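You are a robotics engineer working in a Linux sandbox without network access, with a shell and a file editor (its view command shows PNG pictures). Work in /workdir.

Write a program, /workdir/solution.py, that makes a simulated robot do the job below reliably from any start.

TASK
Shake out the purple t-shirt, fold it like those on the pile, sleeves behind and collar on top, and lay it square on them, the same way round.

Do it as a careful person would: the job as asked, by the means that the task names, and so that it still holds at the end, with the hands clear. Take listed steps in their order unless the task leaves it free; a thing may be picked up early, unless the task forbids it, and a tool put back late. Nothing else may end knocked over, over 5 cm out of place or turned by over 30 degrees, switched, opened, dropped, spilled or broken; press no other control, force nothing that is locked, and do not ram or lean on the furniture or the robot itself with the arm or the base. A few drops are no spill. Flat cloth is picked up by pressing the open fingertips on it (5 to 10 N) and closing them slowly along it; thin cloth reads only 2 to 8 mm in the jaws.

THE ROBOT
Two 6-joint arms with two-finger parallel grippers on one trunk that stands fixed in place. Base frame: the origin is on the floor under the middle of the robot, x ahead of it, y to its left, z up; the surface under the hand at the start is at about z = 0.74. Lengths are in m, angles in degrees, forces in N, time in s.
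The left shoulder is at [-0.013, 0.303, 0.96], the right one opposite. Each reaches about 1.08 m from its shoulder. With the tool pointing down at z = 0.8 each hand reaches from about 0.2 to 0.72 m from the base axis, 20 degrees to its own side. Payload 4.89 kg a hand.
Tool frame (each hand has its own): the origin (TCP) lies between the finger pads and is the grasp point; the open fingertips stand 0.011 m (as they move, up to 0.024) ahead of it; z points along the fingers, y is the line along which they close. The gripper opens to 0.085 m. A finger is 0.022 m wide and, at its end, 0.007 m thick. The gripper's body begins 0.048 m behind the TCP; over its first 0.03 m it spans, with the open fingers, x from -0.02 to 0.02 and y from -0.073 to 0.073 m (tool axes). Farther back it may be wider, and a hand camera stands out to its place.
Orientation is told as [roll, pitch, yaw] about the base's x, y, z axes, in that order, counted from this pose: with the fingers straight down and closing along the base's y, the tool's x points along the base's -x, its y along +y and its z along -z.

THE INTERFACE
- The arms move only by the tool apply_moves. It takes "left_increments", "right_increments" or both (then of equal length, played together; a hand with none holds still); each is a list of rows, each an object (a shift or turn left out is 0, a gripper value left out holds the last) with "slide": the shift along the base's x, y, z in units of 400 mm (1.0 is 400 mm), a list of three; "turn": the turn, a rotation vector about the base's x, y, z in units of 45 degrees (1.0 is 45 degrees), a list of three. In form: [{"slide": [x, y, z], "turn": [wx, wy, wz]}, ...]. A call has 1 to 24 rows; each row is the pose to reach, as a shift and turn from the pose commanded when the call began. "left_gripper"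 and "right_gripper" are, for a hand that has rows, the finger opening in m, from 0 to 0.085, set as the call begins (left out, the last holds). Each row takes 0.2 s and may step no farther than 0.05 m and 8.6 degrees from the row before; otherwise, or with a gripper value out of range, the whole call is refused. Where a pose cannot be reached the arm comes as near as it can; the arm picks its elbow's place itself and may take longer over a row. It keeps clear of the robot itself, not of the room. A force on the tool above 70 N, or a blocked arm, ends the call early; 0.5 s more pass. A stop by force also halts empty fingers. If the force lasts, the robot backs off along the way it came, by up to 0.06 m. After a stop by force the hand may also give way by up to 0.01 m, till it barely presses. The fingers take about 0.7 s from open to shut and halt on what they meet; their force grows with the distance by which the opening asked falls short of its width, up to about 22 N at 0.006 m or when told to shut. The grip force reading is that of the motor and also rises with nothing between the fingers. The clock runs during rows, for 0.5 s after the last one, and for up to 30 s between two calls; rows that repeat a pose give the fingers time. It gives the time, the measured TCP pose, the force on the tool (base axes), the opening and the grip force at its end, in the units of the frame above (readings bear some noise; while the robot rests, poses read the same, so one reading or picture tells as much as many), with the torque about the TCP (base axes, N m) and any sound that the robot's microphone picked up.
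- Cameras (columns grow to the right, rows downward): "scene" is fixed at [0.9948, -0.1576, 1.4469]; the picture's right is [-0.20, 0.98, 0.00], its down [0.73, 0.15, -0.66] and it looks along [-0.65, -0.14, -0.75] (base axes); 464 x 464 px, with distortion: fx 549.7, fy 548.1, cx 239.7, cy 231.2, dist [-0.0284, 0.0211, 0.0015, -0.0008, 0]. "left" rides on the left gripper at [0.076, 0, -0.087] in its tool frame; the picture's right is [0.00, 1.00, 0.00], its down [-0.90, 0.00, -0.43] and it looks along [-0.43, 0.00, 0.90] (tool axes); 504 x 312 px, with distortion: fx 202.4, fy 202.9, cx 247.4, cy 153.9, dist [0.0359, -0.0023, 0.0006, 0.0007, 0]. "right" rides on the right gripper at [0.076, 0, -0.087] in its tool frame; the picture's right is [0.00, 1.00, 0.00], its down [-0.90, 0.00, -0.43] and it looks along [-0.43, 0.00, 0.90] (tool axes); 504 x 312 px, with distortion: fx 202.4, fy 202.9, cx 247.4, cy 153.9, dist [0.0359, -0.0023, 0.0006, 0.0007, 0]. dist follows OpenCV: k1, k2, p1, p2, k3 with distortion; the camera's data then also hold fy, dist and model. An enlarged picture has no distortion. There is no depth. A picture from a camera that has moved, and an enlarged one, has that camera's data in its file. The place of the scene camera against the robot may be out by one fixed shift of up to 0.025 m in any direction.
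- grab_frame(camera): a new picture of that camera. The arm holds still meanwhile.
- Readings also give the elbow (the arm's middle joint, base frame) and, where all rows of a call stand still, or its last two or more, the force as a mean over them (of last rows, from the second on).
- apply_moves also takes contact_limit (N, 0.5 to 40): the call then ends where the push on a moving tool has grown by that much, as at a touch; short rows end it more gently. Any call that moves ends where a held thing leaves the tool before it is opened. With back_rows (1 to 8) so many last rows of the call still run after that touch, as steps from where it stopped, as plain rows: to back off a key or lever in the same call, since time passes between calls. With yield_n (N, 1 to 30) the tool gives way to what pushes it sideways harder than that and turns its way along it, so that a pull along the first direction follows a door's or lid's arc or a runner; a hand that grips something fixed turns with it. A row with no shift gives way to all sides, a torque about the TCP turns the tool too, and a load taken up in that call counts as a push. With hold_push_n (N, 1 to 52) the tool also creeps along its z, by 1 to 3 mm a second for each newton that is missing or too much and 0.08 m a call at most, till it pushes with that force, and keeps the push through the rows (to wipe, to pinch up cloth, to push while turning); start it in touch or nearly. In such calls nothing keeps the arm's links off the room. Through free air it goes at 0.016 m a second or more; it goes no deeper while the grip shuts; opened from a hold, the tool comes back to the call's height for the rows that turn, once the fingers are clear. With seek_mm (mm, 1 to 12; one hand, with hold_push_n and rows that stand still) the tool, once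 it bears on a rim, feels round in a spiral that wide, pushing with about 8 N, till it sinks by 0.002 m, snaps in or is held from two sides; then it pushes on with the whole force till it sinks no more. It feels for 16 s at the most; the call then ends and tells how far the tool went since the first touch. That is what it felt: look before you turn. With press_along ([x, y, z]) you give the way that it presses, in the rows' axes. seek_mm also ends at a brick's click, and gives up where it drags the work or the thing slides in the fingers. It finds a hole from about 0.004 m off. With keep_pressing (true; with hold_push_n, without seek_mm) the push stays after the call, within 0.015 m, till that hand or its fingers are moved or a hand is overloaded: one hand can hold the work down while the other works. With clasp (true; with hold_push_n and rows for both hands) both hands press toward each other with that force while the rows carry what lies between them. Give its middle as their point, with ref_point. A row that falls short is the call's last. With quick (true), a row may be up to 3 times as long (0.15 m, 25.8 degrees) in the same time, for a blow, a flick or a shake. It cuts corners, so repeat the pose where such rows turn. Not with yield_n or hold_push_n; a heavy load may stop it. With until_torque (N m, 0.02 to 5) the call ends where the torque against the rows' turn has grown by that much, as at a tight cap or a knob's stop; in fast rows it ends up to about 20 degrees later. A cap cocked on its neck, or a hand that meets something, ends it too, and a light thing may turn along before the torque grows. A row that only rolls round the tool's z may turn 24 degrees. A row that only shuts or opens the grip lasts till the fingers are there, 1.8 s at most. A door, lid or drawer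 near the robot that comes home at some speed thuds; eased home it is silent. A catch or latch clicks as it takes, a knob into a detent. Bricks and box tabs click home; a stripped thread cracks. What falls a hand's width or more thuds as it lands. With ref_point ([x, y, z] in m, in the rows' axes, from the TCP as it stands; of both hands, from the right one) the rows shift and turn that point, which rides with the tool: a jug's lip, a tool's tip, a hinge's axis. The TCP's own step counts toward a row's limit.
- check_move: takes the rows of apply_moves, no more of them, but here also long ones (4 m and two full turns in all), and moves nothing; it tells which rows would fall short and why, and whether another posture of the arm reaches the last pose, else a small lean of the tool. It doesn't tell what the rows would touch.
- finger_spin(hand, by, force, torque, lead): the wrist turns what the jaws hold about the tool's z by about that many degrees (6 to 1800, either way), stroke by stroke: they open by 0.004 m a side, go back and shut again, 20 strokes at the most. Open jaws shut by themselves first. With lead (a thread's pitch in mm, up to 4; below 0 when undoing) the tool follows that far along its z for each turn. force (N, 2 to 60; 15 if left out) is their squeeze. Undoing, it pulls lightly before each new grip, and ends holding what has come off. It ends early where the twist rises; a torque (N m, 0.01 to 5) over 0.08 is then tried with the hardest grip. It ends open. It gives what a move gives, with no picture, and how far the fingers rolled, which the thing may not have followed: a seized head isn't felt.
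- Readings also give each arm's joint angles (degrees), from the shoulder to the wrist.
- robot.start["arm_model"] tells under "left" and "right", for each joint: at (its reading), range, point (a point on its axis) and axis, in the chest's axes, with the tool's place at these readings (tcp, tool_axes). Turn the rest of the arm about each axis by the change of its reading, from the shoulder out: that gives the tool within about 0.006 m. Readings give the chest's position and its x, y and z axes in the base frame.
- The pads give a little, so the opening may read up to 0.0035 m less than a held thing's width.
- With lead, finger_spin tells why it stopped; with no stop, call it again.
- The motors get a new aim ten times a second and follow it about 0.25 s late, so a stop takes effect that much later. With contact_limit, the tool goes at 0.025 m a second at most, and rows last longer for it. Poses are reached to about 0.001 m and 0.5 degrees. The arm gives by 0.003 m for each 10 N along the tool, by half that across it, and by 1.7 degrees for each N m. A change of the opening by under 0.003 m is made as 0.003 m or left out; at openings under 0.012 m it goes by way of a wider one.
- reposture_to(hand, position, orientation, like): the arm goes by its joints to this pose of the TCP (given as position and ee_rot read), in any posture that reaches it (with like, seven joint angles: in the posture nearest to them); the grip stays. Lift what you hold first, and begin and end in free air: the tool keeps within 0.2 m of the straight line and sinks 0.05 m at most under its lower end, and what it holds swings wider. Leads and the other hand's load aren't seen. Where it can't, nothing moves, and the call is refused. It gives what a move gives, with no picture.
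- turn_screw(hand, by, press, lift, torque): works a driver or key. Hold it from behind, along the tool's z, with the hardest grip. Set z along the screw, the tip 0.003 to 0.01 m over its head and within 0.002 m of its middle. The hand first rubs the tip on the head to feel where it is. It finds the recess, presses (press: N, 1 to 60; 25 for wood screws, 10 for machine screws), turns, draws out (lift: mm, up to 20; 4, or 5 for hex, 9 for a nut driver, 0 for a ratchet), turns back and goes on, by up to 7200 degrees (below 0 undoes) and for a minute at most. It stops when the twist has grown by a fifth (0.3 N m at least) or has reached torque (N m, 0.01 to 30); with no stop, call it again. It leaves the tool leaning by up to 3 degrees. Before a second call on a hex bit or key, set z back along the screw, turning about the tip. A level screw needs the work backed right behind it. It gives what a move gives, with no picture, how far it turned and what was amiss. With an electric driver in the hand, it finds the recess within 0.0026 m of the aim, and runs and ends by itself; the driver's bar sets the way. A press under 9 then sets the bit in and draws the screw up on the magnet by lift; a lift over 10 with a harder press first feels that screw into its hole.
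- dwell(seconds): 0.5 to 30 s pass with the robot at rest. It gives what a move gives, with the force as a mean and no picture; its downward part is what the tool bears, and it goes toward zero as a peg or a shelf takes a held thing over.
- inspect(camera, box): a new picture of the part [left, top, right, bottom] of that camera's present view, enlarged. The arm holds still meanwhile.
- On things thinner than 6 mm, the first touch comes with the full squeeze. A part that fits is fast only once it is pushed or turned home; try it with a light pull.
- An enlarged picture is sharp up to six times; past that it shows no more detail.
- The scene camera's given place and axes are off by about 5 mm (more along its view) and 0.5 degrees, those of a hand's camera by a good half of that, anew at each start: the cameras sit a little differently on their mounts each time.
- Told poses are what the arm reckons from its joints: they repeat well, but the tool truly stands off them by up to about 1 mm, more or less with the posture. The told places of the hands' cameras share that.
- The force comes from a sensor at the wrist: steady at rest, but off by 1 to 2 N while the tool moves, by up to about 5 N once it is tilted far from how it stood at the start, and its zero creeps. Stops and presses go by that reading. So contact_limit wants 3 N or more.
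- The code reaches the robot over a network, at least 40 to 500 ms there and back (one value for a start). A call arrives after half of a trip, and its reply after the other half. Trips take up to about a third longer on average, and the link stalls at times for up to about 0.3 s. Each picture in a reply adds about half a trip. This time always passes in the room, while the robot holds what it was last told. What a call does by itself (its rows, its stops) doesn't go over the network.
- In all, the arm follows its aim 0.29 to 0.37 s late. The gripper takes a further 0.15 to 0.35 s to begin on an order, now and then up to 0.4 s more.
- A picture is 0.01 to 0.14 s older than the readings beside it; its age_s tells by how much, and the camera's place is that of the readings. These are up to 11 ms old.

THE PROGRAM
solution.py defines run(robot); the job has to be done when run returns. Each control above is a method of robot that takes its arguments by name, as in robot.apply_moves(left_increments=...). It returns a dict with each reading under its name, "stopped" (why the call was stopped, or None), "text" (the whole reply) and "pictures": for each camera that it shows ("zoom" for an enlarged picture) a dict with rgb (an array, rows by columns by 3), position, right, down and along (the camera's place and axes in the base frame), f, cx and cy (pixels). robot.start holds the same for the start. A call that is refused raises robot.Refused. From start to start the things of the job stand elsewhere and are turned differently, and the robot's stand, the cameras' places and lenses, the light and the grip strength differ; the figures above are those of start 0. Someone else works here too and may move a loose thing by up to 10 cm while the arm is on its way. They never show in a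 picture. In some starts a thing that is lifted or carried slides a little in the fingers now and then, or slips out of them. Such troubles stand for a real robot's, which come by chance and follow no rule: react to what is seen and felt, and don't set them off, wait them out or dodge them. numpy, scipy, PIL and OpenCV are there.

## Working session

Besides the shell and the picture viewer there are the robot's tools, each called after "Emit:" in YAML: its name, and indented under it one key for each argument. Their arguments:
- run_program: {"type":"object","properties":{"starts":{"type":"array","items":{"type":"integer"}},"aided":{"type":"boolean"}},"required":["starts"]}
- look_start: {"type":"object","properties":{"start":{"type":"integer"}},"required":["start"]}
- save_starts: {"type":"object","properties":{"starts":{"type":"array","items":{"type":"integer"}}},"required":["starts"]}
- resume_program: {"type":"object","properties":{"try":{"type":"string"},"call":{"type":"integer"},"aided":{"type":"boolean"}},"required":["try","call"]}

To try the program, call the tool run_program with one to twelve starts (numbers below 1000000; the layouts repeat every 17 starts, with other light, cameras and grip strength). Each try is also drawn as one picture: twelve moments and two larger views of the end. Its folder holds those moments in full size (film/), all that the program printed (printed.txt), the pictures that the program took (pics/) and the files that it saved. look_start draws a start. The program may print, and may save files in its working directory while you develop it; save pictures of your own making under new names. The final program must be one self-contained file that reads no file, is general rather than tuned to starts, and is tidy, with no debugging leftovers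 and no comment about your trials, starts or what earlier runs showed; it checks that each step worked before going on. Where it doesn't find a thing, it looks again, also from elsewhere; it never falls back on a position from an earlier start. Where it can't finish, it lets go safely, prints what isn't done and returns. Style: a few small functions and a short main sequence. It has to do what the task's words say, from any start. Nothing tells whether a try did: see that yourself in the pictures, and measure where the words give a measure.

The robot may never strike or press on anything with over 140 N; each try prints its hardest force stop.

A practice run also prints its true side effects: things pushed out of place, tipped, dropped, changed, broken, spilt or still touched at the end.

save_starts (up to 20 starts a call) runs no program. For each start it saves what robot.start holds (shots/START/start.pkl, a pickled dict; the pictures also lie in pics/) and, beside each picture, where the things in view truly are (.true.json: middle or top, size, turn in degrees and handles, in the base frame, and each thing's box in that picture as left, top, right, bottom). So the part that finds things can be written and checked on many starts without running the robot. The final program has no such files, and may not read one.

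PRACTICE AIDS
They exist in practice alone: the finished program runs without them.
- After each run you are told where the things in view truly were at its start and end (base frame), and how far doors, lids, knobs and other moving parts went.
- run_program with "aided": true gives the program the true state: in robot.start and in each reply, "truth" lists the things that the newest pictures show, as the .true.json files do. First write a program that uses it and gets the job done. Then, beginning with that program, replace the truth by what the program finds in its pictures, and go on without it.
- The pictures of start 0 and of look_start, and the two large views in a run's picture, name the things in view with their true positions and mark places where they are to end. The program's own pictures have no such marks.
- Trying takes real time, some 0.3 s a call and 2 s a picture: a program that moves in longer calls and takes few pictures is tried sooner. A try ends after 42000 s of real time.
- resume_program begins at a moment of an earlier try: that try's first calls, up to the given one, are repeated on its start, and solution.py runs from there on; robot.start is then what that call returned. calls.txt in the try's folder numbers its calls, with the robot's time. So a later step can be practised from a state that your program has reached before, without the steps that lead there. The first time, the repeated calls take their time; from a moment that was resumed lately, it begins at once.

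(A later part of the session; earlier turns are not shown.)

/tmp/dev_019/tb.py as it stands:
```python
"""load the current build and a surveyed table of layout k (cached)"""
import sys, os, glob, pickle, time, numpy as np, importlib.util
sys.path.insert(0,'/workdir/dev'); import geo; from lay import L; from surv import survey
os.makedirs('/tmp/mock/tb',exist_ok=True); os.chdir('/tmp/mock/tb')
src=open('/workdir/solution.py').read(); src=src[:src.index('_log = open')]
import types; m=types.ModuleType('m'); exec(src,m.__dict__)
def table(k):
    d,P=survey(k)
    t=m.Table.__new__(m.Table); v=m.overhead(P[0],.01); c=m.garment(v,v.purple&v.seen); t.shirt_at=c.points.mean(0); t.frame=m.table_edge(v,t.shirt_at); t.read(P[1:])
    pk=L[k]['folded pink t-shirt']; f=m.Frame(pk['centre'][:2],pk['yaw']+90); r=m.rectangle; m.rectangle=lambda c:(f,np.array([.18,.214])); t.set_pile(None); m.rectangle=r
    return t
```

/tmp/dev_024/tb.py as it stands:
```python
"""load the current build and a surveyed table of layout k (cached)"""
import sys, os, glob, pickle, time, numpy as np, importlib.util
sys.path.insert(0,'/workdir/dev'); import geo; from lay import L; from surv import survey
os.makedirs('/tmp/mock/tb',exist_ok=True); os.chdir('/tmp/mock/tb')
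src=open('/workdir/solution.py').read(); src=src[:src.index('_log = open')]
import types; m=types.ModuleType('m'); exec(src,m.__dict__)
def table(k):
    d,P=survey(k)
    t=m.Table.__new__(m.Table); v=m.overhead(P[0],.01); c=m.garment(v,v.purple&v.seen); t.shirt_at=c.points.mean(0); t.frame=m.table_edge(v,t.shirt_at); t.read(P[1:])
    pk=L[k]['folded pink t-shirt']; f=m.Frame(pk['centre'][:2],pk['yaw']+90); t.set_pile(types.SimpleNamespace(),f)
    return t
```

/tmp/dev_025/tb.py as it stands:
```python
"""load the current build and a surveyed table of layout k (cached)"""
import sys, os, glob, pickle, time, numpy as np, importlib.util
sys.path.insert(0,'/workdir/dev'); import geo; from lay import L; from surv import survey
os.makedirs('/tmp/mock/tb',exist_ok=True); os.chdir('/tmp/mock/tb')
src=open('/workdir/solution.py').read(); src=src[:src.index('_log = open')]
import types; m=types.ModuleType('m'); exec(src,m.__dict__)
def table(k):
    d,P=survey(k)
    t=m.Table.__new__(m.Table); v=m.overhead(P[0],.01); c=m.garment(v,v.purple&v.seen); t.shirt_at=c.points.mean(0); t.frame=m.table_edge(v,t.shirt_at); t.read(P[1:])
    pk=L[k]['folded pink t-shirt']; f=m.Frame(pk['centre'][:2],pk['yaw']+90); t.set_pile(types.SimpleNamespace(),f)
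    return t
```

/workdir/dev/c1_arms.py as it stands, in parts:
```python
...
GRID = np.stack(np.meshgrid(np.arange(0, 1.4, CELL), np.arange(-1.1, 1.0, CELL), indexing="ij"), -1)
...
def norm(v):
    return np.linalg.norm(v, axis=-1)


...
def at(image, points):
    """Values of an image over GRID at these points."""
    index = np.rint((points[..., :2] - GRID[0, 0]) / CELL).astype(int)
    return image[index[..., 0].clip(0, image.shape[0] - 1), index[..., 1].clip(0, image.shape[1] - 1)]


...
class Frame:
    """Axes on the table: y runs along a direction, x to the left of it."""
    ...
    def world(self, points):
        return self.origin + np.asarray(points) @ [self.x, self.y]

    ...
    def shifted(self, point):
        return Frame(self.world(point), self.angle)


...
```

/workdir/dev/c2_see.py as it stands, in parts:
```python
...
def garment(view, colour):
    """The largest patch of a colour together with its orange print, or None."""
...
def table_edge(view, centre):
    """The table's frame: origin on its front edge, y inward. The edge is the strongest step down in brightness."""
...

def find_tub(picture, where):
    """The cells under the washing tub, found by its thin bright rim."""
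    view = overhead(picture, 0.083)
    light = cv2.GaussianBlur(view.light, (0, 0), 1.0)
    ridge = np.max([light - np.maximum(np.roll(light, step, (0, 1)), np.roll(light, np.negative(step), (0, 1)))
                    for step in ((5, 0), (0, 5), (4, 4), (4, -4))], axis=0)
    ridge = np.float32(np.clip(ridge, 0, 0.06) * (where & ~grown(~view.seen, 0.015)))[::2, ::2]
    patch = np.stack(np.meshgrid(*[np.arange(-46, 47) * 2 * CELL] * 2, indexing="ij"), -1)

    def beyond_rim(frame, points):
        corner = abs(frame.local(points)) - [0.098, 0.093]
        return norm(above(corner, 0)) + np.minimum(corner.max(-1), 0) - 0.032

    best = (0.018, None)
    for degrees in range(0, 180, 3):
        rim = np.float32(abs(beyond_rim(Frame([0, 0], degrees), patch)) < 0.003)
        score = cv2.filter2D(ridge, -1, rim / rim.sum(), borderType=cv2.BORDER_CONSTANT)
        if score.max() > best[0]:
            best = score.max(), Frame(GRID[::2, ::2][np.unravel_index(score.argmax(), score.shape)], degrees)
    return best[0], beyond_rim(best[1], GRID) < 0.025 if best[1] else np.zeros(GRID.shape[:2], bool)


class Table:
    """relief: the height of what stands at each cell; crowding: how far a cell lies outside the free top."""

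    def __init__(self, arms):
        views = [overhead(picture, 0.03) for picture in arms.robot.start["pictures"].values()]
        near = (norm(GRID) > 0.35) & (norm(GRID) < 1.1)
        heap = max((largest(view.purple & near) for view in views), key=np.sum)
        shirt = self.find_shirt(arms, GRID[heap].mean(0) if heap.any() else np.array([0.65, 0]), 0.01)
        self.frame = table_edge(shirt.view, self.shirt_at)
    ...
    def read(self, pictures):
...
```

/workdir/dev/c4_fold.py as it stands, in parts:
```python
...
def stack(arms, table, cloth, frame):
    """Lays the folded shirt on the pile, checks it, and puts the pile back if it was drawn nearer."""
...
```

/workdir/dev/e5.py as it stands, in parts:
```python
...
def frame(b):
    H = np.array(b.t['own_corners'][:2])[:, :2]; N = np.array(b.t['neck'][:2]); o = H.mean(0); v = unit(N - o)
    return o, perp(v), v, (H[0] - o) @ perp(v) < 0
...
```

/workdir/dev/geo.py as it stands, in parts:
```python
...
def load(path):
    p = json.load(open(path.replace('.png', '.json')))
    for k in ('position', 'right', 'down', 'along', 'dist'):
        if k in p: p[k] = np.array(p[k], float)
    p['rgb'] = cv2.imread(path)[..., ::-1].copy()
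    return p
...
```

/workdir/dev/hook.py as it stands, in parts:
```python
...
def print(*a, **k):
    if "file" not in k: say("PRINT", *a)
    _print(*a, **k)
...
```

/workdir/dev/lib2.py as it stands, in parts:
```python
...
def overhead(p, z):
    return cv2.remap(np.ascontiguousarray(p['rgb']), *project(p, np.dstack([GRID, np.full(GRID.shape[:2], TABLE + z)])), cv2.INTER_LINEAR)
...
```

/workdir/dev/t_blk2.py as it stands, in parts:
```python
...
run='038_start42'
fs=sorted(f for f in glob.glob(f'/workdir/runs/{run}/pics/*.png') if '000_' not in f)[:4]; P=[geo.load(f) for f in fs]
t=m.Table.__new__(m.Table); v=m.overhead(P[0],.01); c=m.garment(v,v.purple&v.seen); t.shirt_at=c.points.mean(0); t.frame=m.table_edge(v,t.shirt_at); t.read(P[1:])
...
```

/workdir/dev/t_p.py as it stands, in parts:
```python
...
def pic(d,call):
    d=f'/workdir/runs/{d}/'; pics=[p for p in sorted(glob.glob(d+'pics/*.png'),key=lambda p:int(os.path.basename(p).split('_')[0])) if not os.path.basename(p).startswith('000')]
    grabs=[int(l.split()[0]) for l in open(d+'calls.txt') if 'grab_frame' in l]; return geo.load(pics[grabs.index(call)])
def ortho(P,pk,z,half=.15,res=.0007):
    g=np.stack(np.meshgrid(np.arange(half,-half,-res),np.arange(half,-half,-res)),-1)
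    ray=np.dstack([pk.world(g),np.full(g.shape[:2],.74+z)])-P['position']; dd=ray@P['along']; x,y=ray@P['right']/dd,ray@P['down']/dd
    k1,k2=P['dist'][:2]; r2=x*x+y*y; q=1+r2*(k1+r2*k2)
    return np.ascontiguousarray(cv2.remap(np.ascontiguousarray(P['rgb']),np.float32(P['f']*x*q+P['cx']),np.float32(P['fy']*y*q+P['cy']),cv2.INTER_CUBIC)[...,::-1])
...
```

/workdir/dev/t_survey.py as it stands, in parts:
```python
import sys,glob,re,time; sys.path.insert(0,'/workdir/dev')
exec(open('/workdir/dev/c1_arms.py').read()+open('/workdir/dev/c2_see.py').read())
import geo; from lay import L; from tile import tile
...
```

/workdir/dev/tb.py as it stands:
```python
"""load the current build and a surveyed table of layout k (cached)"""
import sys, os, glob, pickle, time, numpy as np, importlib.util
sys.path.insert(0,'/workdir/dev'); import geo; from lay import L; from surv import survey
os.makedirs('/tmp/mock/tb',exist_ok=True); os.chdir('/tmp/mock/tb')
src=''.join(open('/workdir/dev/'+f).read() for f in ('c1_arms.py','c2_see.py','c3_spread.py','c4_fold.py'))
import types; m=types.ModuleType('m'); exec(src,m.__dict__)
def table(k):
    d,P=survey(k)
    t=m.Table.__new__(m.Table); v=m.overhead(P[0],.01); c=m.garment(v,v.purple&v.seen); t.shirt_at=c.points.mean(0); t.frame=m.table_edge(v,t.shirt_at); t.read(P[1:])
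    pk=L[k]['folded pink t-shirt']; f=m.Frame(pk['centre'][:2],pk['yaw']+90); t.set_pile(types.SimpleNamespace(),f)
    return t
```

View /workdir/v/a.png

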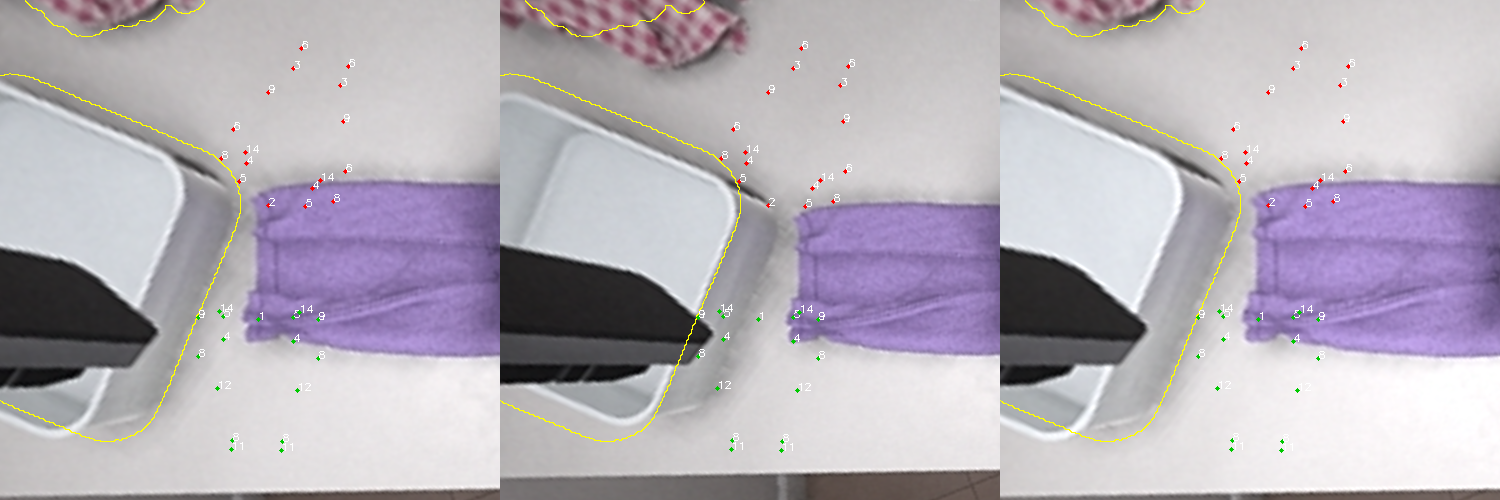

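```bash
cd /workdir; cat > dev/t_tub2.py <<'E'
from t_p import *
ims=[]
for run in sorted(glob.glob('/workdir/runs/038_*')):
    fs=sorted(f for f in glob.glob(f'{run}/pics/*.png') if '000_' not in f); P=[geo.load(f) for f in fs[:4]]
    t=m.Table.__new__(m.Table); v=m.overhead(P[0],.01); c=m.garment(v,v.purple&v.seen); t.shirt_at=c.points.mean(0); t.frame=m.table_edge(v,t.shirt_at); t.read(P[1:])
    pk=m.Frame(m.GRID[t.fixed==.09].mean(0),t.frame.angle)
    g=np.stack(np.meshgrid(np.arange(.22,-.22,-.0015),np.arange(.22,-.22,-.0015)),-1); e=cv2.Canny(np.uint8(255*(m.at(t.fixed,pk.world(g))==.09)),20,40)>0
    for p in (P[1],P[2]):
        im=ortho(p,pk,.083,.22,.0015); im[e]=(0,255,255); cv2.putText(im,run[-2:],(3,18),0,.6,(0,0,255),2); ims.append(im)
cv2.imwrite('/workdir/v/a.png',np.vstack([np.hstack(ims[i:i+6]) for i in range(0,24,6)]))
E
cd dev; python3 t_tub2.py
```

```text
(no output)
```

View /workdir/v/a.png

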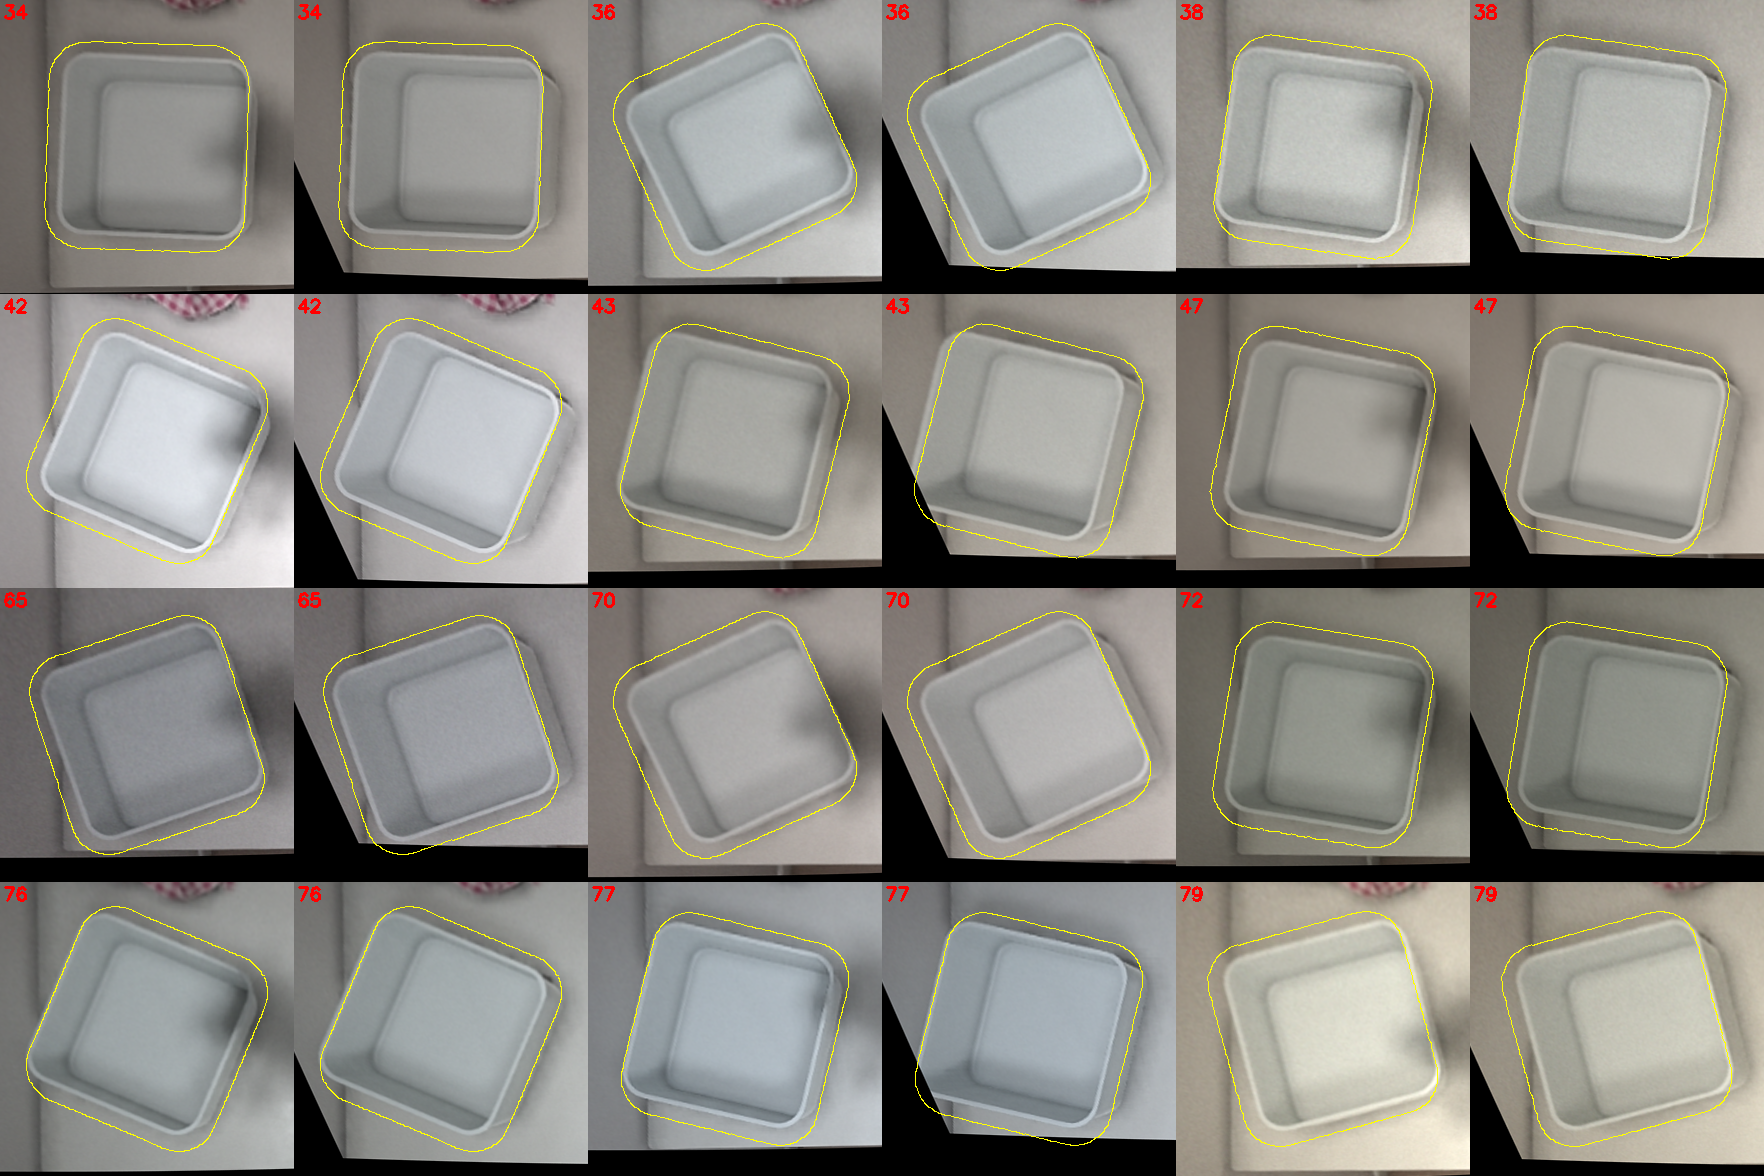

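```bash
cd /workdir/dev; cat > t_tub3.py <<'E'
from t_p import *
src=open('/workdir/dev/c2_see.py').read(); f=src[src.index('def find_tub'):src.index('class Table')]
for run in sorted(glob.glob('/workdir/runs/038_*'))[::4]:
    fs=sorted(f for f in glob.glob(f'{run}/pics/*.png') if '000_' not in f); P=geo.load(fs[1]); out=[]
    for a,b in ((.098,.093),(.103,.103),(.106,.100),(.106,.103),(.106,.106),(.109,.103),(.109,.106)):
        exec(f.replace('[0.098, 0.093]',f'[{a},{b}]'),m.__dict__); out.append((a,b,round(float(m.find_tub(P,m.norm(m.GRID-[.95,0])<.3)[0]),4)))
    print(run[-2:],out)
E
python3 t_tub3.py; cd ..; for s in 76 77; do echo == $s; grep -vE "^ *[0-9.]+ +(hem|flat|route|release)" runs/038_start$s/log.txt | cut -c1-215 | head -90; done
```

```text
34 [(0.098, 0.093, 0.0347), (0.103, 0.103, 0.0424), (0.106, 0.1, 0.0507), (0.106, 0.103, 0.0442), (0.106, 0.106, 0.0364), (0.109, 0.103, 0.0339), (0.109, 0.106, 0.0365)]
43 [(0.098, 0.093, 0.037), (0.103, 0.103, 0.0384), (0.106, 0.1, 0.048), (0.106, 0.103, 0.0382), (0.106, 0.106, 0.0359), (0.109, 0.103, 0.0357), (0.109, 0.106, 0.0368)]
72 [(0.098, 0.093, 0.0405), (0.103, 0.103, 0.0389), (0.106, 0.1, 0.0405), (0.106, 0.103, 0.0372), (0.106, 0.106, 0.0322), (0.109, 0.103, 0.0389), (0.109, 0.106, 0.0333)]
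== 76
 {'cap': 560, 'start': 76}
   2.8   see purple 1 call 2 [0.68, -0.333] area 0.0274 emblem 0 whole True
  17.3   see pink 1 call 10 [0.405, -0.583] area 0.0369 emblem 52 whole True
  17.3   rect [0.404, -0.582] -22.6 [0.177, 0.21] extent [[-0.091, -0.108], [0.091, 0.112]]
  17.3   pile [0.404, -0.582] -22.6
  50.6   see purple 2 call 12 [0.681, -0.333] area 0.0278 emblem 0 whole True
  50.6 draw_out call 12
  50.6   plan [[0.715, -0.236]] (15, [([0.752, -0.636], 104)]) cpu 40.6
  50.6       right closing -133 askew 0 from [0.715, -0.236, 0.0, 0.0, 0.0, -43.395] to [0.752, -0.636, 0.012, 0.0, 0.0, -43.395] leans [0, 0, 0, 0, 8, 17, 8, 0, 0, 0, 0]
  63.9   pinch True ('right', 0.0032, [-0.013, -0.014, 0.005], [0.2, 2.2, 7.0])
  85.2   see purple 3 call 25 [0.69, -0.418] area 0.048 emblem 23 whole True
  85.2 lay_by_tips call 25
  85.2   plan [[0.617, -0.262], [0.767, -0.635]] (69, [([0.816, -0.284], 204)]) cpu 2.8
  85.2       left closing -63 askew 0 from [0.617, -0.262, 0.0, 0.0, 0.0, 27.426] to [0.744, -0.121, 0.012, 0.0, 0.0, 31.061] leans [0, 8, 8, 8, 8, 15, 8, 0, 0, 0, 0]
  85.2       right closing 135 askew 0 from [0.767, -0.635, 0.0, 0.0, 0.0, 45.17] to [0.888, -0.447, 0.012, 0.0, 0.0, 48.805] leans [0, 0, 0, 0, 0, 0, 0, 0, 0, 0, 0]
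 100.9   pinch True ('left', 0.004, [0.01, -0.017, 0.007], [-0.6, 2.0, 8.3]) ('right', 0.0032, [-0.013, 0.015, 0.004], [0.7, -1.6, 5.2])
 119.9   see purple 4 call 37 [0.732, -0.292] area 0.0671 emblem 5 whole True
 119.9 lay_by_tips call 37
 119.9   plan [[0.604, -0.348], [0.891, -0.458]] (79, [([0.8, -0.252], 204)]) cpu 2.1
 119.9       left closing 31 askew 0 from [0.604, -0.348, 0.0, -3.903, 6.404, -58.639] to [0.746, -0.131, 0.012, -6.404, -3.903, -100.689] leans [7, 15, 15, 7, 7, 15, 7, 0, 0, 0, 8]
 119.9       right closing 157 askew 0 from [0.891, -0.458, 0.0, 0.0, 0.0, 66.655] to [0.854, -0.373, 0.012, 0.0, 0.0, 24.605] leans [0, 0, 0, 0, 0, 0, 0, 0, 0, 0, 0]
 144.6   pinch True ('left', 0.004, [0.017, 0.01, 0.005], [-2.0, -1.8, 6.6]) ('right', 0.0032, [-0.017, 0.008, 0.003], [1.7, -0.3, 7.1])
 166.3   see purple 5 call 50 [0.711, -0.34] area 0.1278 emblem 0 whole True
 166.3 lay_by_hem call 50
 166.3   plan [[0.792, -0.137], [0.582, -0.17]] (692, [([0.56, -0.556], 44)]) cpu 1.9
 166.3       left closing -236 askew -65 from [0.792, -0.137, 0.0, -12.469, -8.338, -146.228] to [0.48, -0.473, 0.012, -12.508, 18.703, -22.743] leans [15, 11, 24, 34, 44, 55, 40, 24, 15, 15, 22]
 166.3       right closing 9 askew 0 from [0.582, -0.17, 0.0, 3.431, -22.237, -81.228] to [0.64, -0.639, 0.012, 0.0, 0.0, 42.257] leans [22, 15, 11, 15, 38, 52, 38, 15, 8, 0, 0]
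 188.4   pinch True ('left', 0.002, [-0.003, 0.004, 0.007], [1.3, -2.5, 8.1]) ('right', 0.0024, [0.014, 0.002, 0.007], [-2.6, 0.0, 7.5])
 214.9   see purple 6 call 64 [0.687, -0.432] area 0.0993 emblem 0 whole True
 214.9 lay_by_tips call 64
 214.9   plan [[0.857, -0.32], [0.472, -0.479]] None cpu 1.4
 217.8   see purple 7 call 66 [0.688, -0.432] area 0.0997 emblem 0 whole True
 217.8 draw_out call 66
 217.8   plan [[0.646, -0.641]] (14, [([0.752, -0.636], 104)]) cpu 0.7
 217.8       right closing 67 askew 0 from [0.646, -0.641, 0.0, 0.0, 0.0, -22.637] to [0.752, -0.636, 0.012, 0.0, 0.0, -22.637] leans [0, 0, 0, 0, 8, 17, 8, 0, 0, 0, 0]
 231.7   pinch True ('right', 0.0032, [0.009, 0.017, 0.005], [-2.5, -1.3, 8.2])
 253.6   see purple 8 call 79 [0.695, -0.42] area 0.0619 emblem 0 whole True
 253.6 lay_by_tips call 79
 253.6   plan [[0.597, -0.253], [0.761, -0.649]] (71, [([0.816, -0.3], 204)]) cpu 2.8
 253.6       left closing -46 askew 0 from [0.597, -0.253, 0.0, 0.0, 0.0, -135.724] to [0.738, -0.125, 0.012, 0.0, 0.0, -133.517] leans [0, 0, 8, 8, 8, 15, 8, 0, 0, 0, 0]
 253.6       right closing 107 askew 0 from [0.761, -0.649, 0.0, 0.0, 0.0, 17.445] to [0.894, -0.475, 0.012, 0.0, 0.0, 19.652] leans [0, 0, 0, 0, 0, 0, 0, 0, 0, 0, 0]
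 273.9   pinch True ('left', 0.004, [0.014, -0.014, 0.004], [-1.3, 1.8, 7.3]) ('right', 0.0036, [-0.006, 0.018, 0.004], [0.6, -1.3, 6.6])
 294.7   see purple 9 call 91 [0.704, -0.347] area 0.0794 emblem 0 whole True
 294.7 lay_by_tips call 91
 294.7   plan [[0.607, -0.505], [0.734, -0.117]] (64, [([0.816, -0.284], 204)]) cpu 2.6
 294.7       right closing 57 askew 0 from [0.607, -0.505, 0.0, 0.0, 0.0, -32.604] to [0.89, -0.45, 0.012, 0.0, 0.0, 8.493] leans [0, 0, 0, 0, 0, 0, 0, 0, 0, 0, 0]
 294.7       left closing -112 askew 0 from [0.734, -0.117, 0.0, 0.0, 0.0, -22.288] to [0.742, -0.118, 0.012, 0.0, 0.0, 18.809] leans [0, 0, 0, 0, 8, 15, 8, 0, 0, 0, 0]
 310.0   pinch True ('right', 0.0024, [0.011, 0.016, 0.004], [-1.3, -1.6, 7.7]) ('left', 0.004, [-0.006, -0.017, 0.006], [1.5, 1.5, 8.1])
 329.5   see purple 10 call 103 [0.678, -0.331] area 0.0866 emblem 0 whole True
 329.5 lay_by_hem call 103
 329.5   plan [[0.526, -0.231], [0.607, -0.485]] (668, [([0.56, -0.556], 44)]) cpu 2.0
 329.5       left closing -77 askew 0 from [0.526, -0.231, 0.0, 0.0, 0.0, 12.72] to [0.466, -0.459, 0.012, -10.619, 12.981, 38.267] leans [0, 0, 11, 27, 42, 53, 37, 17, 11, 11, 17]
 329.5       right closing 103 askew 0 from [0.607, -0.485, 0.0, 0.0, 0.0, 12.72] to [0.654, -0.653, 0.012, 0.0, 0.0, 38.267] leans [0, 0, 8, 15, 38, 52, 38, 15, 8, 0, 0]
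 347.5   pinch True ('left', 0.0032, [0.003, -0.013, 0.004], [0.2, 1.5, 5.6]) ('right', 0.0044, [-0.002, 0.014, 0.005], [0.6, -1.9, 7.4])
 377.0   see purple 11 call 117 [0.7, -0.43] area 0.1355 emblem 0 whole True
 377.0   plan [[0.5, -0.503], [0.601, -0.623]] (151, []) cpu 1.7
 377.0       left closing 20 askew -20 from [0.5, -0.503, 0.0, -12.933, 35.199, -69.825] to [0.819, -0.242, 0.034, -21.84, 15.946, -29.825] leans [38, 31, 31, 31, 31, 31, 27]
 377.0       right closing 40 askew 0 from [0.601, -0.623, 0.0, 0.0, 0.0, 130.175] to [0.914, -0.358, 0.034, 6.623, 15.407, 130.175] leans [0, 7, 7, 15, 15, 15, 17]
 377.0 fold_sides call 117
 377.0   flap 1 hem [0.13, 0.008] 0.07
 377.0   flap 1 sleeve [0.225, 0.314] 0.156
 377.0   plan [[0.464, -0.466], [0.636, -0.197]] None cpu 0.2
 377.0   flap 1 sleeve [0.225, 0.314] 0.156
 377.0   plan [[0.636, -0.197]] (5, []) cpu 0.1
 377.0       right closing -50 askew 0 from [0.636, -0.197, 0.0, 0.0, 0.0, 40.175] to [0.813, -0.407, 0.028, 14.515, -17.192, 40.175] leans [0, 8, 8, 15, 22, 22, 22]
 392.1   pinch True ('right', 0.0032, [0.01, -0.011, 0.004], [-0.8, 1.6, 6.8])
 401.9   see purple 12 call 126 [0.721, -0.468] area 0.1005 emblem 0 whole True
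 401.9   frame [0.541, -0.569] 40.0
 401.9   flap 1 hem [0.102, 0.027] 0.03
 401.9   plan [[0.496, -0.474]] (3, []) cpu 0.6
 401.9       right closing -50 askew 0 from [0.496, -0.474, 0.0, 0.0, 0.0, 40.041] to [0.52, -0.525, 0.018, 4.825, -5.742, 40.041] leans [0, 0, 0, 8, 8, 8, 8]
 416.5   pinch True ('right', 0.0044, [0.009, -0.011, 0.006], [-2.4, 1.5, 8.2])
 426.4   see purple 13 call 135 [0.723, -0.468] area 0.0989 emblem 1 whole True
 426.4   frame [0.539, -0.568] 39.6
 426.4   flap -1 hem [0.141, 0.041] 0.073
 426.4   flap -1 sleeve [0.181, 0.283] 0.113
 426.4   plan [[0.661, -0.651], [0.873, -0.527]] None cpu 0.5
 426.4   flap -1 sleeve [0.181, 0.283] 0.113
 426.4   plan [[0.873, -0.527]] (6, []) cpu 0.1
 426.4       right closing 130 askew 0 from [0.873, -0.527, 0.0, 0.0, 0.0, 39.563] to [0.752, -0.382, 0.038, -14.331, 17.346, 39.563] leans [0, 7, 7, 15, 22, 22, 22]
 438.0   pinch True ('right', 0.0036, [-0.008, 0.011, 0.007], [0.7, -1.1, 5.9])
 447.8   see purple 14 call 144 [0.694, -0.449] area 0.0708 emblem 1 whole True
 447.8   frame [0.539, -0.567] 39.4
 447.8   flap -1 hem [0.126, 0.065] 0.054
 447.8   plan [[0.669, -0.623]] (4, []) cpu 0.5
 447.8       right closing 129 askew 0 from [0.669, -0.623, 0.0, 0.0, 0.0, 39.356] to [0.578, -0.595, 0.018, -10.555, 1.043, 39.356] leans [0, 0, 0, 7, 11, 11, 11]
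 459.6   pinch True ('right', 0.0036, [-0.009, 0.011, 0.005], [0.6, -1.4, 8.8])
 468.9   see purple 15 call 153 [0.691, -0.445] area 0.0666 emblem 2 whole True
 468.9   frame [0.529, -0.564] 37.0
 468.9 fold_in_half call 153
== 77
 {'cap': 560, 'start': 77}
   2.8   see purple 1 call 2 [0.675, -0.334] area 0.0278 emblem 0 whole True
  14.6   see pink 1 call 10 [0.442, -0.6] area 0.0374 emblem 52 whole True
  14.6   rect [0.441, -0.599] -30.8 [0.178, 0.211] extent [[-0.091, -0.108], [0.092, 0.113]]
  14.6   pile [0.441, -0.599] -30.8
  47.0   see purple 2 call 12 [0.676, -0.334] area 0.0283 emblem 0 whole True
  47.0 draw_out call 12
  47.0   plan [[0.707, -0.232]] (21, [([0.64, -0.156], 274)]) cpu 40.6
  47.0       right closing -131 askew 0 from [0.707, -0.232, 0.0, 0.0, 0.0, -41.1] to [0.64, -0.156, 0.012, 0.0, 0.0, -41.1] leans [0, 0, 0, 0, 11, 21, 11, 0, 0, 0, 0]
  62.8   pinch True ('right', 0.0047, [-0.012, -0.014, 0.005], [1.1, 2.1, 8.4])
  83.9   see purple 3 call 25 [0.651, -0.384] area 0.0602 emblem 0 whole True
  83.9 lay_by_tips call 25
  83.9   plan [[0.587, -0.574], [0.628, -0.158]] (104, [([0.848, -0.252], 214)]) cpu 2.4
  83.9       right closing 58 askew 0 from [0.587, -0.574, 0.0, 25.318, -16.094, -32.443] to [0.952, -0.408, 0.012, 0.0, 0.0, 5.949] leans [30, 7, 0, 0, 0, 0, 0, 0, 0, 0, 0]
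  83.9       left closing -89 askew 0 from [0.628, -0.158, 0.0, 0.0, 0.0, -179.072] to [0.744, -0.096, 0.012, 0.0, 0.0, -140.68] leans [0, 0, 0, 7, 11, 21, 11, 0, 0, 0, 0]
 100.8   pinch True ('right', 0.0015, [0.011, 0.016, 0.008], [-1.1, -2.6, 5.6]) ('left', 0.004, [0.001, -0.019, 0.005], [-0.9, 1.5, 7.7])
 118.3   see purple 4 call 38 [0.71, -0.319] area 0.0736 emblem 21 whole True
 118.3 lay_by_tips call 38
 118.3   plan [[0.597, -0.475], [0.741, -0.076]] (104, [([0.848, -0.252], 214)]) cpu 2.1
 118.3       right closing 55 askew 0 from [0.597, -0.475, 0.0, 0.0, 0.0, -34.858] to [0.953, -0.41, 0.012, 0.0, 0.0, 17.501] leans [0, 0, 0, 0, 0, 0, 0, 0, 0, 0, 0]
 118.3       left closing -117 askew 0 from [0.741, -0.076, 0.0, -26.759, 13.563, -26.878] to [0.743, -0.094, 0.012, 0.0, 0.0, 25.481] leans [30, 15, 8, 8, 11, 24, 8, 0, 0, 0, 0]
 131.1   pinch True ('right', 0.0028, [0.012, 0.016, 0.003], [-0.4, -1.6, 5.3]) ('left', 0.0043, [-0.008, -0.017, 0.009], [0.1, 2.4, 7.3])
 150.7   see purple 5 call 50 [0.73, -0.331] area 0.0776 emblem 0 whole True
 150.7 draw_out call 50
 150.7   plan [[0.651, -0.495]] (21, [([0.688, -0.636], 94)]) cpu 0.9
 150.7       right closing 71 askew 0 from [0.651, -0.495, 0.0, 0.0, 0.0, -19.488] to [0.688, -0.636, 0.012, 0.0, 0.0, -19.488] leans [0, 0, 0, 0, 11, 21, 11, 0, 0, 0, 0]
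 162.2   pinch True ('right', 0.0028, [0.008, 0.018, 0.004], [-0.8, -0.9, 6.3])
 181.6   see purple 6 call 63 [0.684, -0.408] area 0.0588 emblem 0 whole True
 181.6 lay_by_tips call 63
 181.6   plan [[0.719, -0.182], [0.683, -0.644]] (73, [([0.848, -0.332], 204)]) cpu 2.4
 181.6       left closing -102 askew 0 from [0.719, -0.182, 0.0, -7.325, 1.611, -12.406] to [0.764, -0.14, 0.012, 0.0, 0.0, 15.222] leans [8, 8, 8, 11, 11, 17, 8, 0, 0, 0, 0]
 181.6       right closing 85 askew 0 from [0.683, -0.644, 0.0, 0.0, 0.0, -4.938] to [0.932, -0.524, 0.012, 0.0, 0.0, 22.69] leans [0, 0, 0, 0, 0, 0, 0, 0, 0, 0, 0]
 195.6   pinch True ('left', 0.0037, [-0.003, -0.019, 0.005], [1.0, 1.8, 7.1]) ('right', 0.0025, [0.002, 0.019, 0.004], [-1.1, -1.8, 7.7])
 213.0   see purple 7 call 75 [0.742, -0.352] area 0.0783 emblem 0 whole True
 213.0 lay_by_tips call 75
 213.0   plan [[0.623, -0.488], [0.781, -0.127]] (115, [([0.832, -0.284], 204)]) cpu 2.3
 213.0       right closing 47 askew 0 from [0.623, -0.488, 0.0, 0.0, 0.0, -42.537] to [0.902, -0.444, 0.012, 0.0, 0.0, 3.653] leans [0, 0, 0, 0, 0, 0, 0, 0, 0, 0, 0]
 213.0       left closing -115 askew 20 from [0.781, -0.127, 0.0, -33.975, 15.874, -25.043] to [0.762, -0.124, 0.012, 0.0, 0.0, 21.148] leans [38, 15, 8, 8, 8, 17, 8, 0, 0, 0, 0]
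 225.7   pinch True ('right', 0.0025, [0.014, 0.014, 0.003], [-1.6, -1.0, 8.3]) ('left', 0.0043, [-0.008, -0.017, 0.011], [1.6, 1.6, 6.7])
 243.4   see purple 8 call 87 [0.693, -0.348] area 0.0849 emblem 0 whole True
 243.4 lay_by_hem call 87
 243.4   plan [[0.599, -0.515], [0.898, -0.44]] None cpu 0.7
 245.6   see purple 9 call 89 [0.693, -0.348] area 0.0847 emblem 0 whole True
 245.6 lay_by_hem call 89
 245.6   plan [[0.601, -0.516], [0.898, -0.44]] None cpu 0.3
 247.7   see purple 10 call 91 [0.693, -0.348] area 0.0847 emblem 0 whole True
 247.7 lay_by_tips call 91
 247.7   plan [[0.554, -0.308], [0.761, -0.124]] (78, [([0.816, -0.364], 174)]) cpu 1.1
 247.7       right closing 0 askew 0 from [0.554, -0.308, 0.0, 0.0, 0.0, 90.487] to [0.803, -0.481, 0.012, 0.0, 0.0, 131.191] leans [0, 0, 0, 0, 0, 0, 0, 0, 0, 0, 0]
 247.7       left closing -114 askew 20 from [0.761, -0.124, 0.0, -13.702, 6.104, -24.014] to [0.829, -0.247, 0.012, -27.403, 12.209, 16.69] leans [15, 7, 0, 0, 0, 7, 7, 7, 7, 15, 30]
 263.6   pinch True ('right', 0.0037, [0.02, -0.0, 0.003], [-1.5, 0.9, 7.7]) ('left', 0.0068, [-0.006, -0.016, 0.007], [1.1, 1.9, 7.9])
 281.5   see purple 11 call 103 [0.701, -0.391] area 0.0602 emblem 14 whole True
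 281.5 lay_by_tips call 103
 281.5   plan [[0.542, -0.299], [0.787, -0.527]] (59, [([0.816, -0.396], 174)]) cpu 2.6
 281.5       left closing -26 askew 0 from [0.542, -0.299, 0.0, 0.0, 0.0, -115.987] to [0.832, -0.251, 0.012, -26.967, 13.145, -168.838] leans [0, 0, 0, 0, 0, 11, 8, 8, 8, 15, 30]
 281.5       right closing 126 askew 0 from [0.787, -0.527, 0.0, 0.0, 0.0, 36.227] to [0.8, -0.541, 0.012, 0.0, 0.0, -16.623] leans [0, 0, 0, 0, 0, 0, 0, 0, 0, 0, 0]
 294.6   pinch True ('left', 0.0031, [0.019, -0.009, 0.006], [-1.4, 0.9, 7.8]) ('right', 0.0031, [-0.011, 0.016, 0.004], [1.5, -0.8, 6.8])
 312.9   see purple 12 call 115 [0.691, -0.379] area 0.0749 emblem 0 whole True
 312.9 lay_by_tips call 115
 312.9   plan [[0.526, -0.455], [0.829, -0.232]] (114, [([0.816, -0.268], 204)]) cpu 2.5
 312.9       right closing 11 askew 0 from [0.526, -0.455, 0.0, 0.0, 0.0, -79.437] to [0.883, -0.421, 0.012, 0.0, 0.0, -2.408] leans [0, 0, 0, 0, 0, 0, 0, 0, 0, 0, 0]
 312.9       left closing -118 askew 40 from [0.829, -0.232, 0.0, -26.512, 14.04, -27.905] to [0.749, -0.115, 0.012, 0.0, 0.0, 49.123] leans [30, 30, 15, 8, 8, 15, 8, 0, 0, 0, 0]
 327.6   pinch True ('right', 0.0037, [0.02, 0.004, 0.003], [-1.1, 0.1, 7.3]) ('left', 0.0037, [-0.006, -0.013, 0.01], [1.6, 1.9, 8.3])
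 345.1   see purple 13 call 127 [0.658, -0.317] area 0.0938 emblem 0 whole True
 345.1 lay_by_hem call 127
 345.1   plan [[0.499, -0.258], [0.588, -0.494]] (611, [([0.576, -0.54], 44)]) cpu 1.8
 345.1       left closing -69 askew 0 from [0.499, -0.258, 0.0, 0.0, 0.0, 20.873] to [0.497, -0.457, 0.012, -8.017, 21.023, 44.005] leans [0, 8, 15, 31, 44, 57, 44, 24, 15, 15, 22]
 345.1       right closing 111 askew 0 from [0.588, -0.494, 0.0, 0.0, 0.0, 20.873] to [0.655, -0.623, 0.012, 0.0, 0.0, 44.005] leans [0, 0, 8, 17, 40, 53, 38, 15, 8, 0, 0]
 361.3   pinch True ('left', 0.0019, [0.007, -0.013, 0.004], [-0.4, 1.5, 7.4]) ('right', 0.0025, [-0.004, 0.013, 0.003], [1.2, -0.7, 6.2])
 383.9   see purple 14 call 140 [0.709, -0.393] area 0.125 emblem 35 whole True
 383.9 lay_by_hem call 140
 383.9   plan [[0.889, -0.292], [0.654, -0.177]] (652, [([0.576, -0.54], 44)]) cpu 2.1
 383.9       right closing -118 askew 0 from [0.889, -0.292, 0.0, -6.63, 3.507, -27.879] to [0.676, -0.645, 0.012, 0.0, 0.0, -48.163] leans [8, 8, 17, 34, 44, 54, 44, 17, 8, 0, 0]
 383.9       left closing -118 askew 0 from [0.654, -0.177, 0.0, -6.63, 3.507, -27.879] to [0.476, -0.435, 0.012, -3.122, 10.137, -48.163] leans [7, 15, 15, 30, 38, 52, 38, 15, 7, 7, 11]
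 403.7   pinch True ('right', 0.0025, [-0.006, -0.012, 0.004], [0.5, 4.0, 6.9]) ('left', 0.004, [-0.005, -0.011, 0.005], [1.9, 1.0, 6.0])
 428.4   see purple 15 call 154 [0.694, -0.434] area 0.1156 emblem 0 whole True
 428.4 lay_by_hem call 154
 428.4   plan [[0.473, -0.441], [0.688, -0.643]] (727, [([0.576, -0.54], 54)]) cpu 3.5
 428.4       left closing -43 askew 0 from [0.473, -0.441, 0.0, 25.541, 27.457, -132.929] to [0.467, -0.46, 0.012, -10.983, 10.216, -125.995] leans [38, 21, 24, 30, 30, 38, 22, 8, 8, 8, 15]
 428.4       right closing 137 askew 0 from [0.688, -0.643, 0.0, 0.0, 0.0, 47.071] to [0.685, -0.62, 0.012, 0.0, 0.0, 54.005] leans [0, 0, 8, 17, 38, 48, 34, 17, 8, 0, 0]
 440.9   pinch True ('left', 0.0031, [0.007, -0.005, 0.011], [0.4, 0.6, 6.7]) ('right', 0.0028, [-0.01, 0.009, 0.005], [1.3, 0.1, 5.8])
 467.8   see purple 16 call 167 [0.685, -0.401] area 0.1146 emblem 0 whole True
 467.8 lay_by_hem call 167
 467.8   plan [[0.47, -0.455], [0.681, -0.621]] (755, [([0.576, -0.54], 44)]) cpu 3.3
 467.8       left closing -38 askew 0 from [0.47, -0.455, 0.0, 23.02, 29.603, -127.87] to [0.483, -0.442, 0.012, -11.841, 9.208, -135.891] leans [38, 21, 27, 38, 45, 52, 38, 22, 8, 8, 15]
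 467.8       right closing 142 askew 0 from [0.681, -0.621, 0.0, 0.0, 0.0, 52.13] to [0.669, -0.638, 0.012, 0.0, 0.0, 44.109] leans [0, 0, 11, 21, 42, 53, 42, 17, 8, 0, 0]
 484.0   pinch True ('left', 0.004, [0.011, -0.007, 0.011], [0.9, 0.4, 5.9]) ('right', 0.0028, [-0.011, 0.008, 0.005], [1.4, 0.4, 6.4])
 510.3   see purple 17 call 180 [0.712, -0.424] area 0.1181 emblem 0 whole True
 510.3 lay_by_tips call 180
 510.3   plan [[0.678, -0.209], [0.844, -0.485]] (213, [([0.624, -0.508], 44)]) cpu 1.9
```

View /workdir/runs/038_start77/film.png

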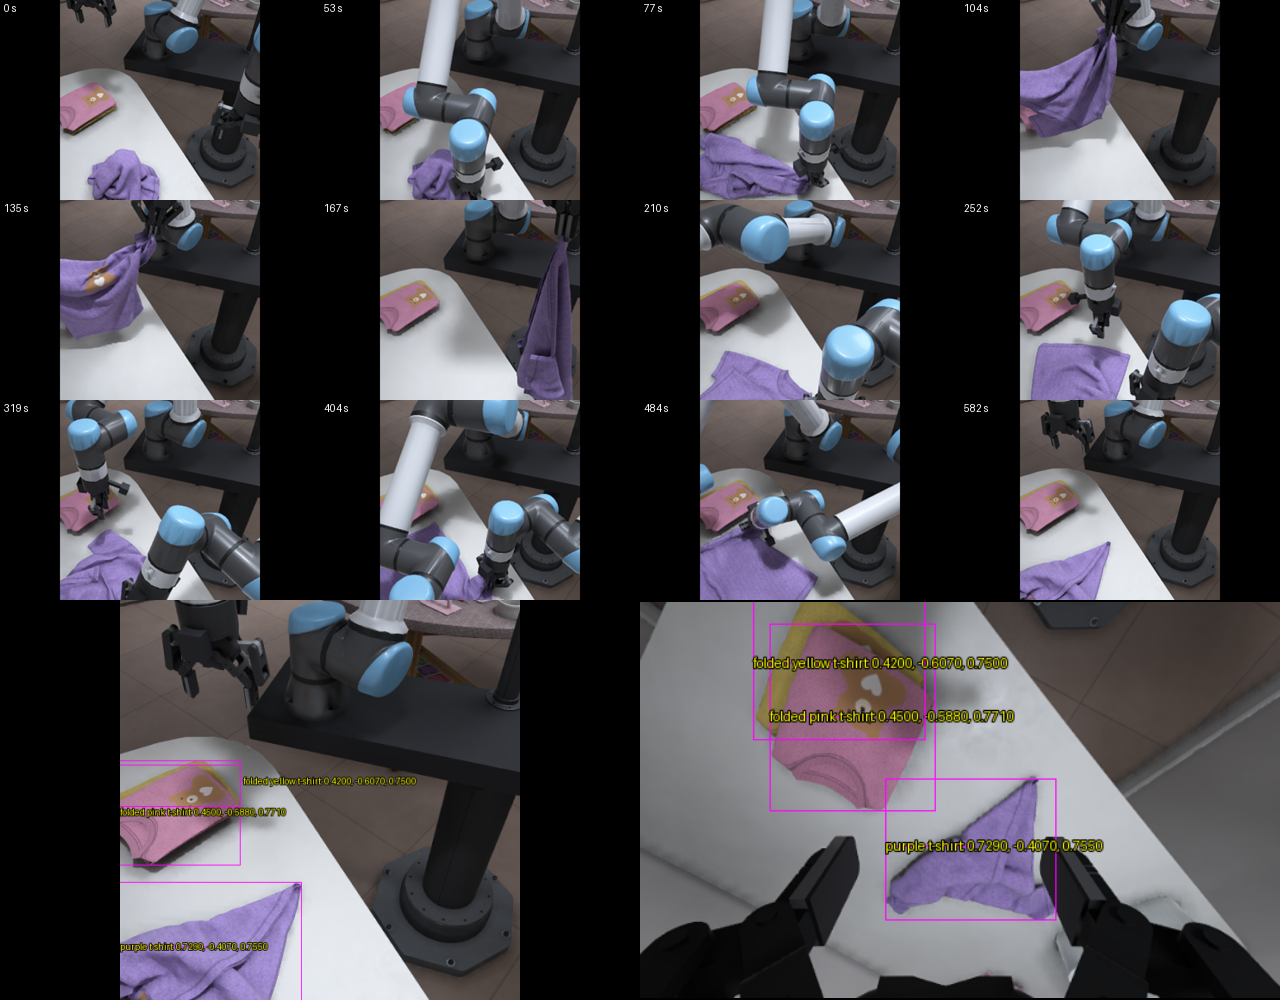

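```bash
cd /workdir/dev; cat > t_pile.py <<'E'
from t_p import *
rows=[]
for run,pk,calls in (('038_start76',m.Frame([0.404,-0.582],-22.6),(12,37,50,64,79,103,117,135,153)),('038_start77',m.Frame([0.441,-0.599],-30.8),(12,25,38,50,127,140,154,167,180))):
    ims=[]
    for c in calls:
        im=ortho(pic(run,c),pk.shifted([.06,.04]),.03,.22,.0021); im=np.clip(im*(215/max(60,np.percentile(im,90))),0,255).astype(np.uint8)
        q=((.22-(m.PILE_SIZE/2*np.array([[1,1],[1,-1],[-1,-1],[-1,1]])-[.06,.04]))/.0021).astype(np.int32); cv2.polylines(im,[q],True,(0,255,0)); cv2.putText(im,f'{run[-2:]} {c}',(3,18),0,.6,(0,0,255),2); ims.append(im)
    rows.append(np.hstack(ims))
cv2.imwrite('/workdir/v/a.png',np.vstack(rows))
E
python3 t_pile.py; cd ..; tail -22 runs/038_start76/log.txt | cut -c1-250
```

```text
 468.9   plan [[0.503, -0.517], [0.589, -0.617]] (187, []) cpu 0.8
 468.9       left closing -2 askew -40 from [0.503, -0.517, 0.0, 1.413, 37.473, -92.159] to [0.803, -0.295, 0.034, -13.859, 30.544, -12.159] leans [38, 34, 34, 34, 38, 38, 34]
 468.9       right closing 38 askew 0 from [0.589, -0.617, 0.0, 0.0, 0.0, 127.841] to [0.868, -0.401, 0.034, 17.769, 13.803, 127.841] leans [0, 8, 8, 15, 23, 23, 23]
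 482.9   pinch True ('left', 0.002, [0.013, -0.0, 0.013], [-3.0, -1.9, 8.2]) ('right', 0.0032, [0.015, 0.01, 0.006], [-1.6, -1.4, 8.7])
 487.9   release ('left', 0.0016, [0.001, 0.001, -0.002]) ('right', 0.0032, [-0.001, 0.001, -0.004])
 495.4   see purple 16 call 163 [0.773, -0.386] area 0.0353 emblem 0 whole True
 499.1   see pink 16 call 165 [0.403, -0.59] area 0.0375 emblem 55 whole True
 499.1   rect [0.401, -0.59] -33.8 [0.179, 0.212] extent [[-0.092, -0.109], [0.096, 0.115]]
 499.1   pile [0.401, -0.59] -33.8
 499.1 lay_on_pile call 165
 499.1   rect [0.774, -0.386] 34.8 [0.17, 0.211] extent [[-0.091, -0.109], [0.087, 0.113]]
 499.1   delivery
 499.1   plan [[0.774, -0.386]] None cpu 2.8
 499.1   stopover
 499.1   plan [[0.774, -0.386]] (571, [([0.688, -0.284], 264)]) cpu 23.4
 499.1       left closing 35 askew 0 from [0.667, -0.385, 0.0, -17.139, 24.622, -55.159] to [0.634, -0.198, 0.025, -10.983, 28.907, -6.085] leans [30, 30, 30, 38, 31, 31, 31, 31, 30, 30, 31, 31, 31]
 499.1       right closing 35 askew 0 from [0.744, -0.485, 0.0, 8.569, -12.311, -55.159] to [0.76, -0.218, 0.025, 24.622, 17.139, -6.085] leans [15, 15, 15, 15, 17, 17, 17, 17, 24, 30, 30, 30, 30]
 546.4   pinch True ('left', 0.008, [0.02, 0.013, 0.014], [-2.5, -3.5, 12.4]) ('right', 0.0076, [0.021, 0.014, 0.008], [-3.3, -1.3, 12.9])
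 556.5   release ('left', 0.0072, [-0.0, -0.001, 0.0]) ('right', 0.0072, [-0.0, -0.001, 0.0])
 560.9    route 4 tight 0.042 cost 44
 566.2 PRINT Not done: cap
 568.6 end
```

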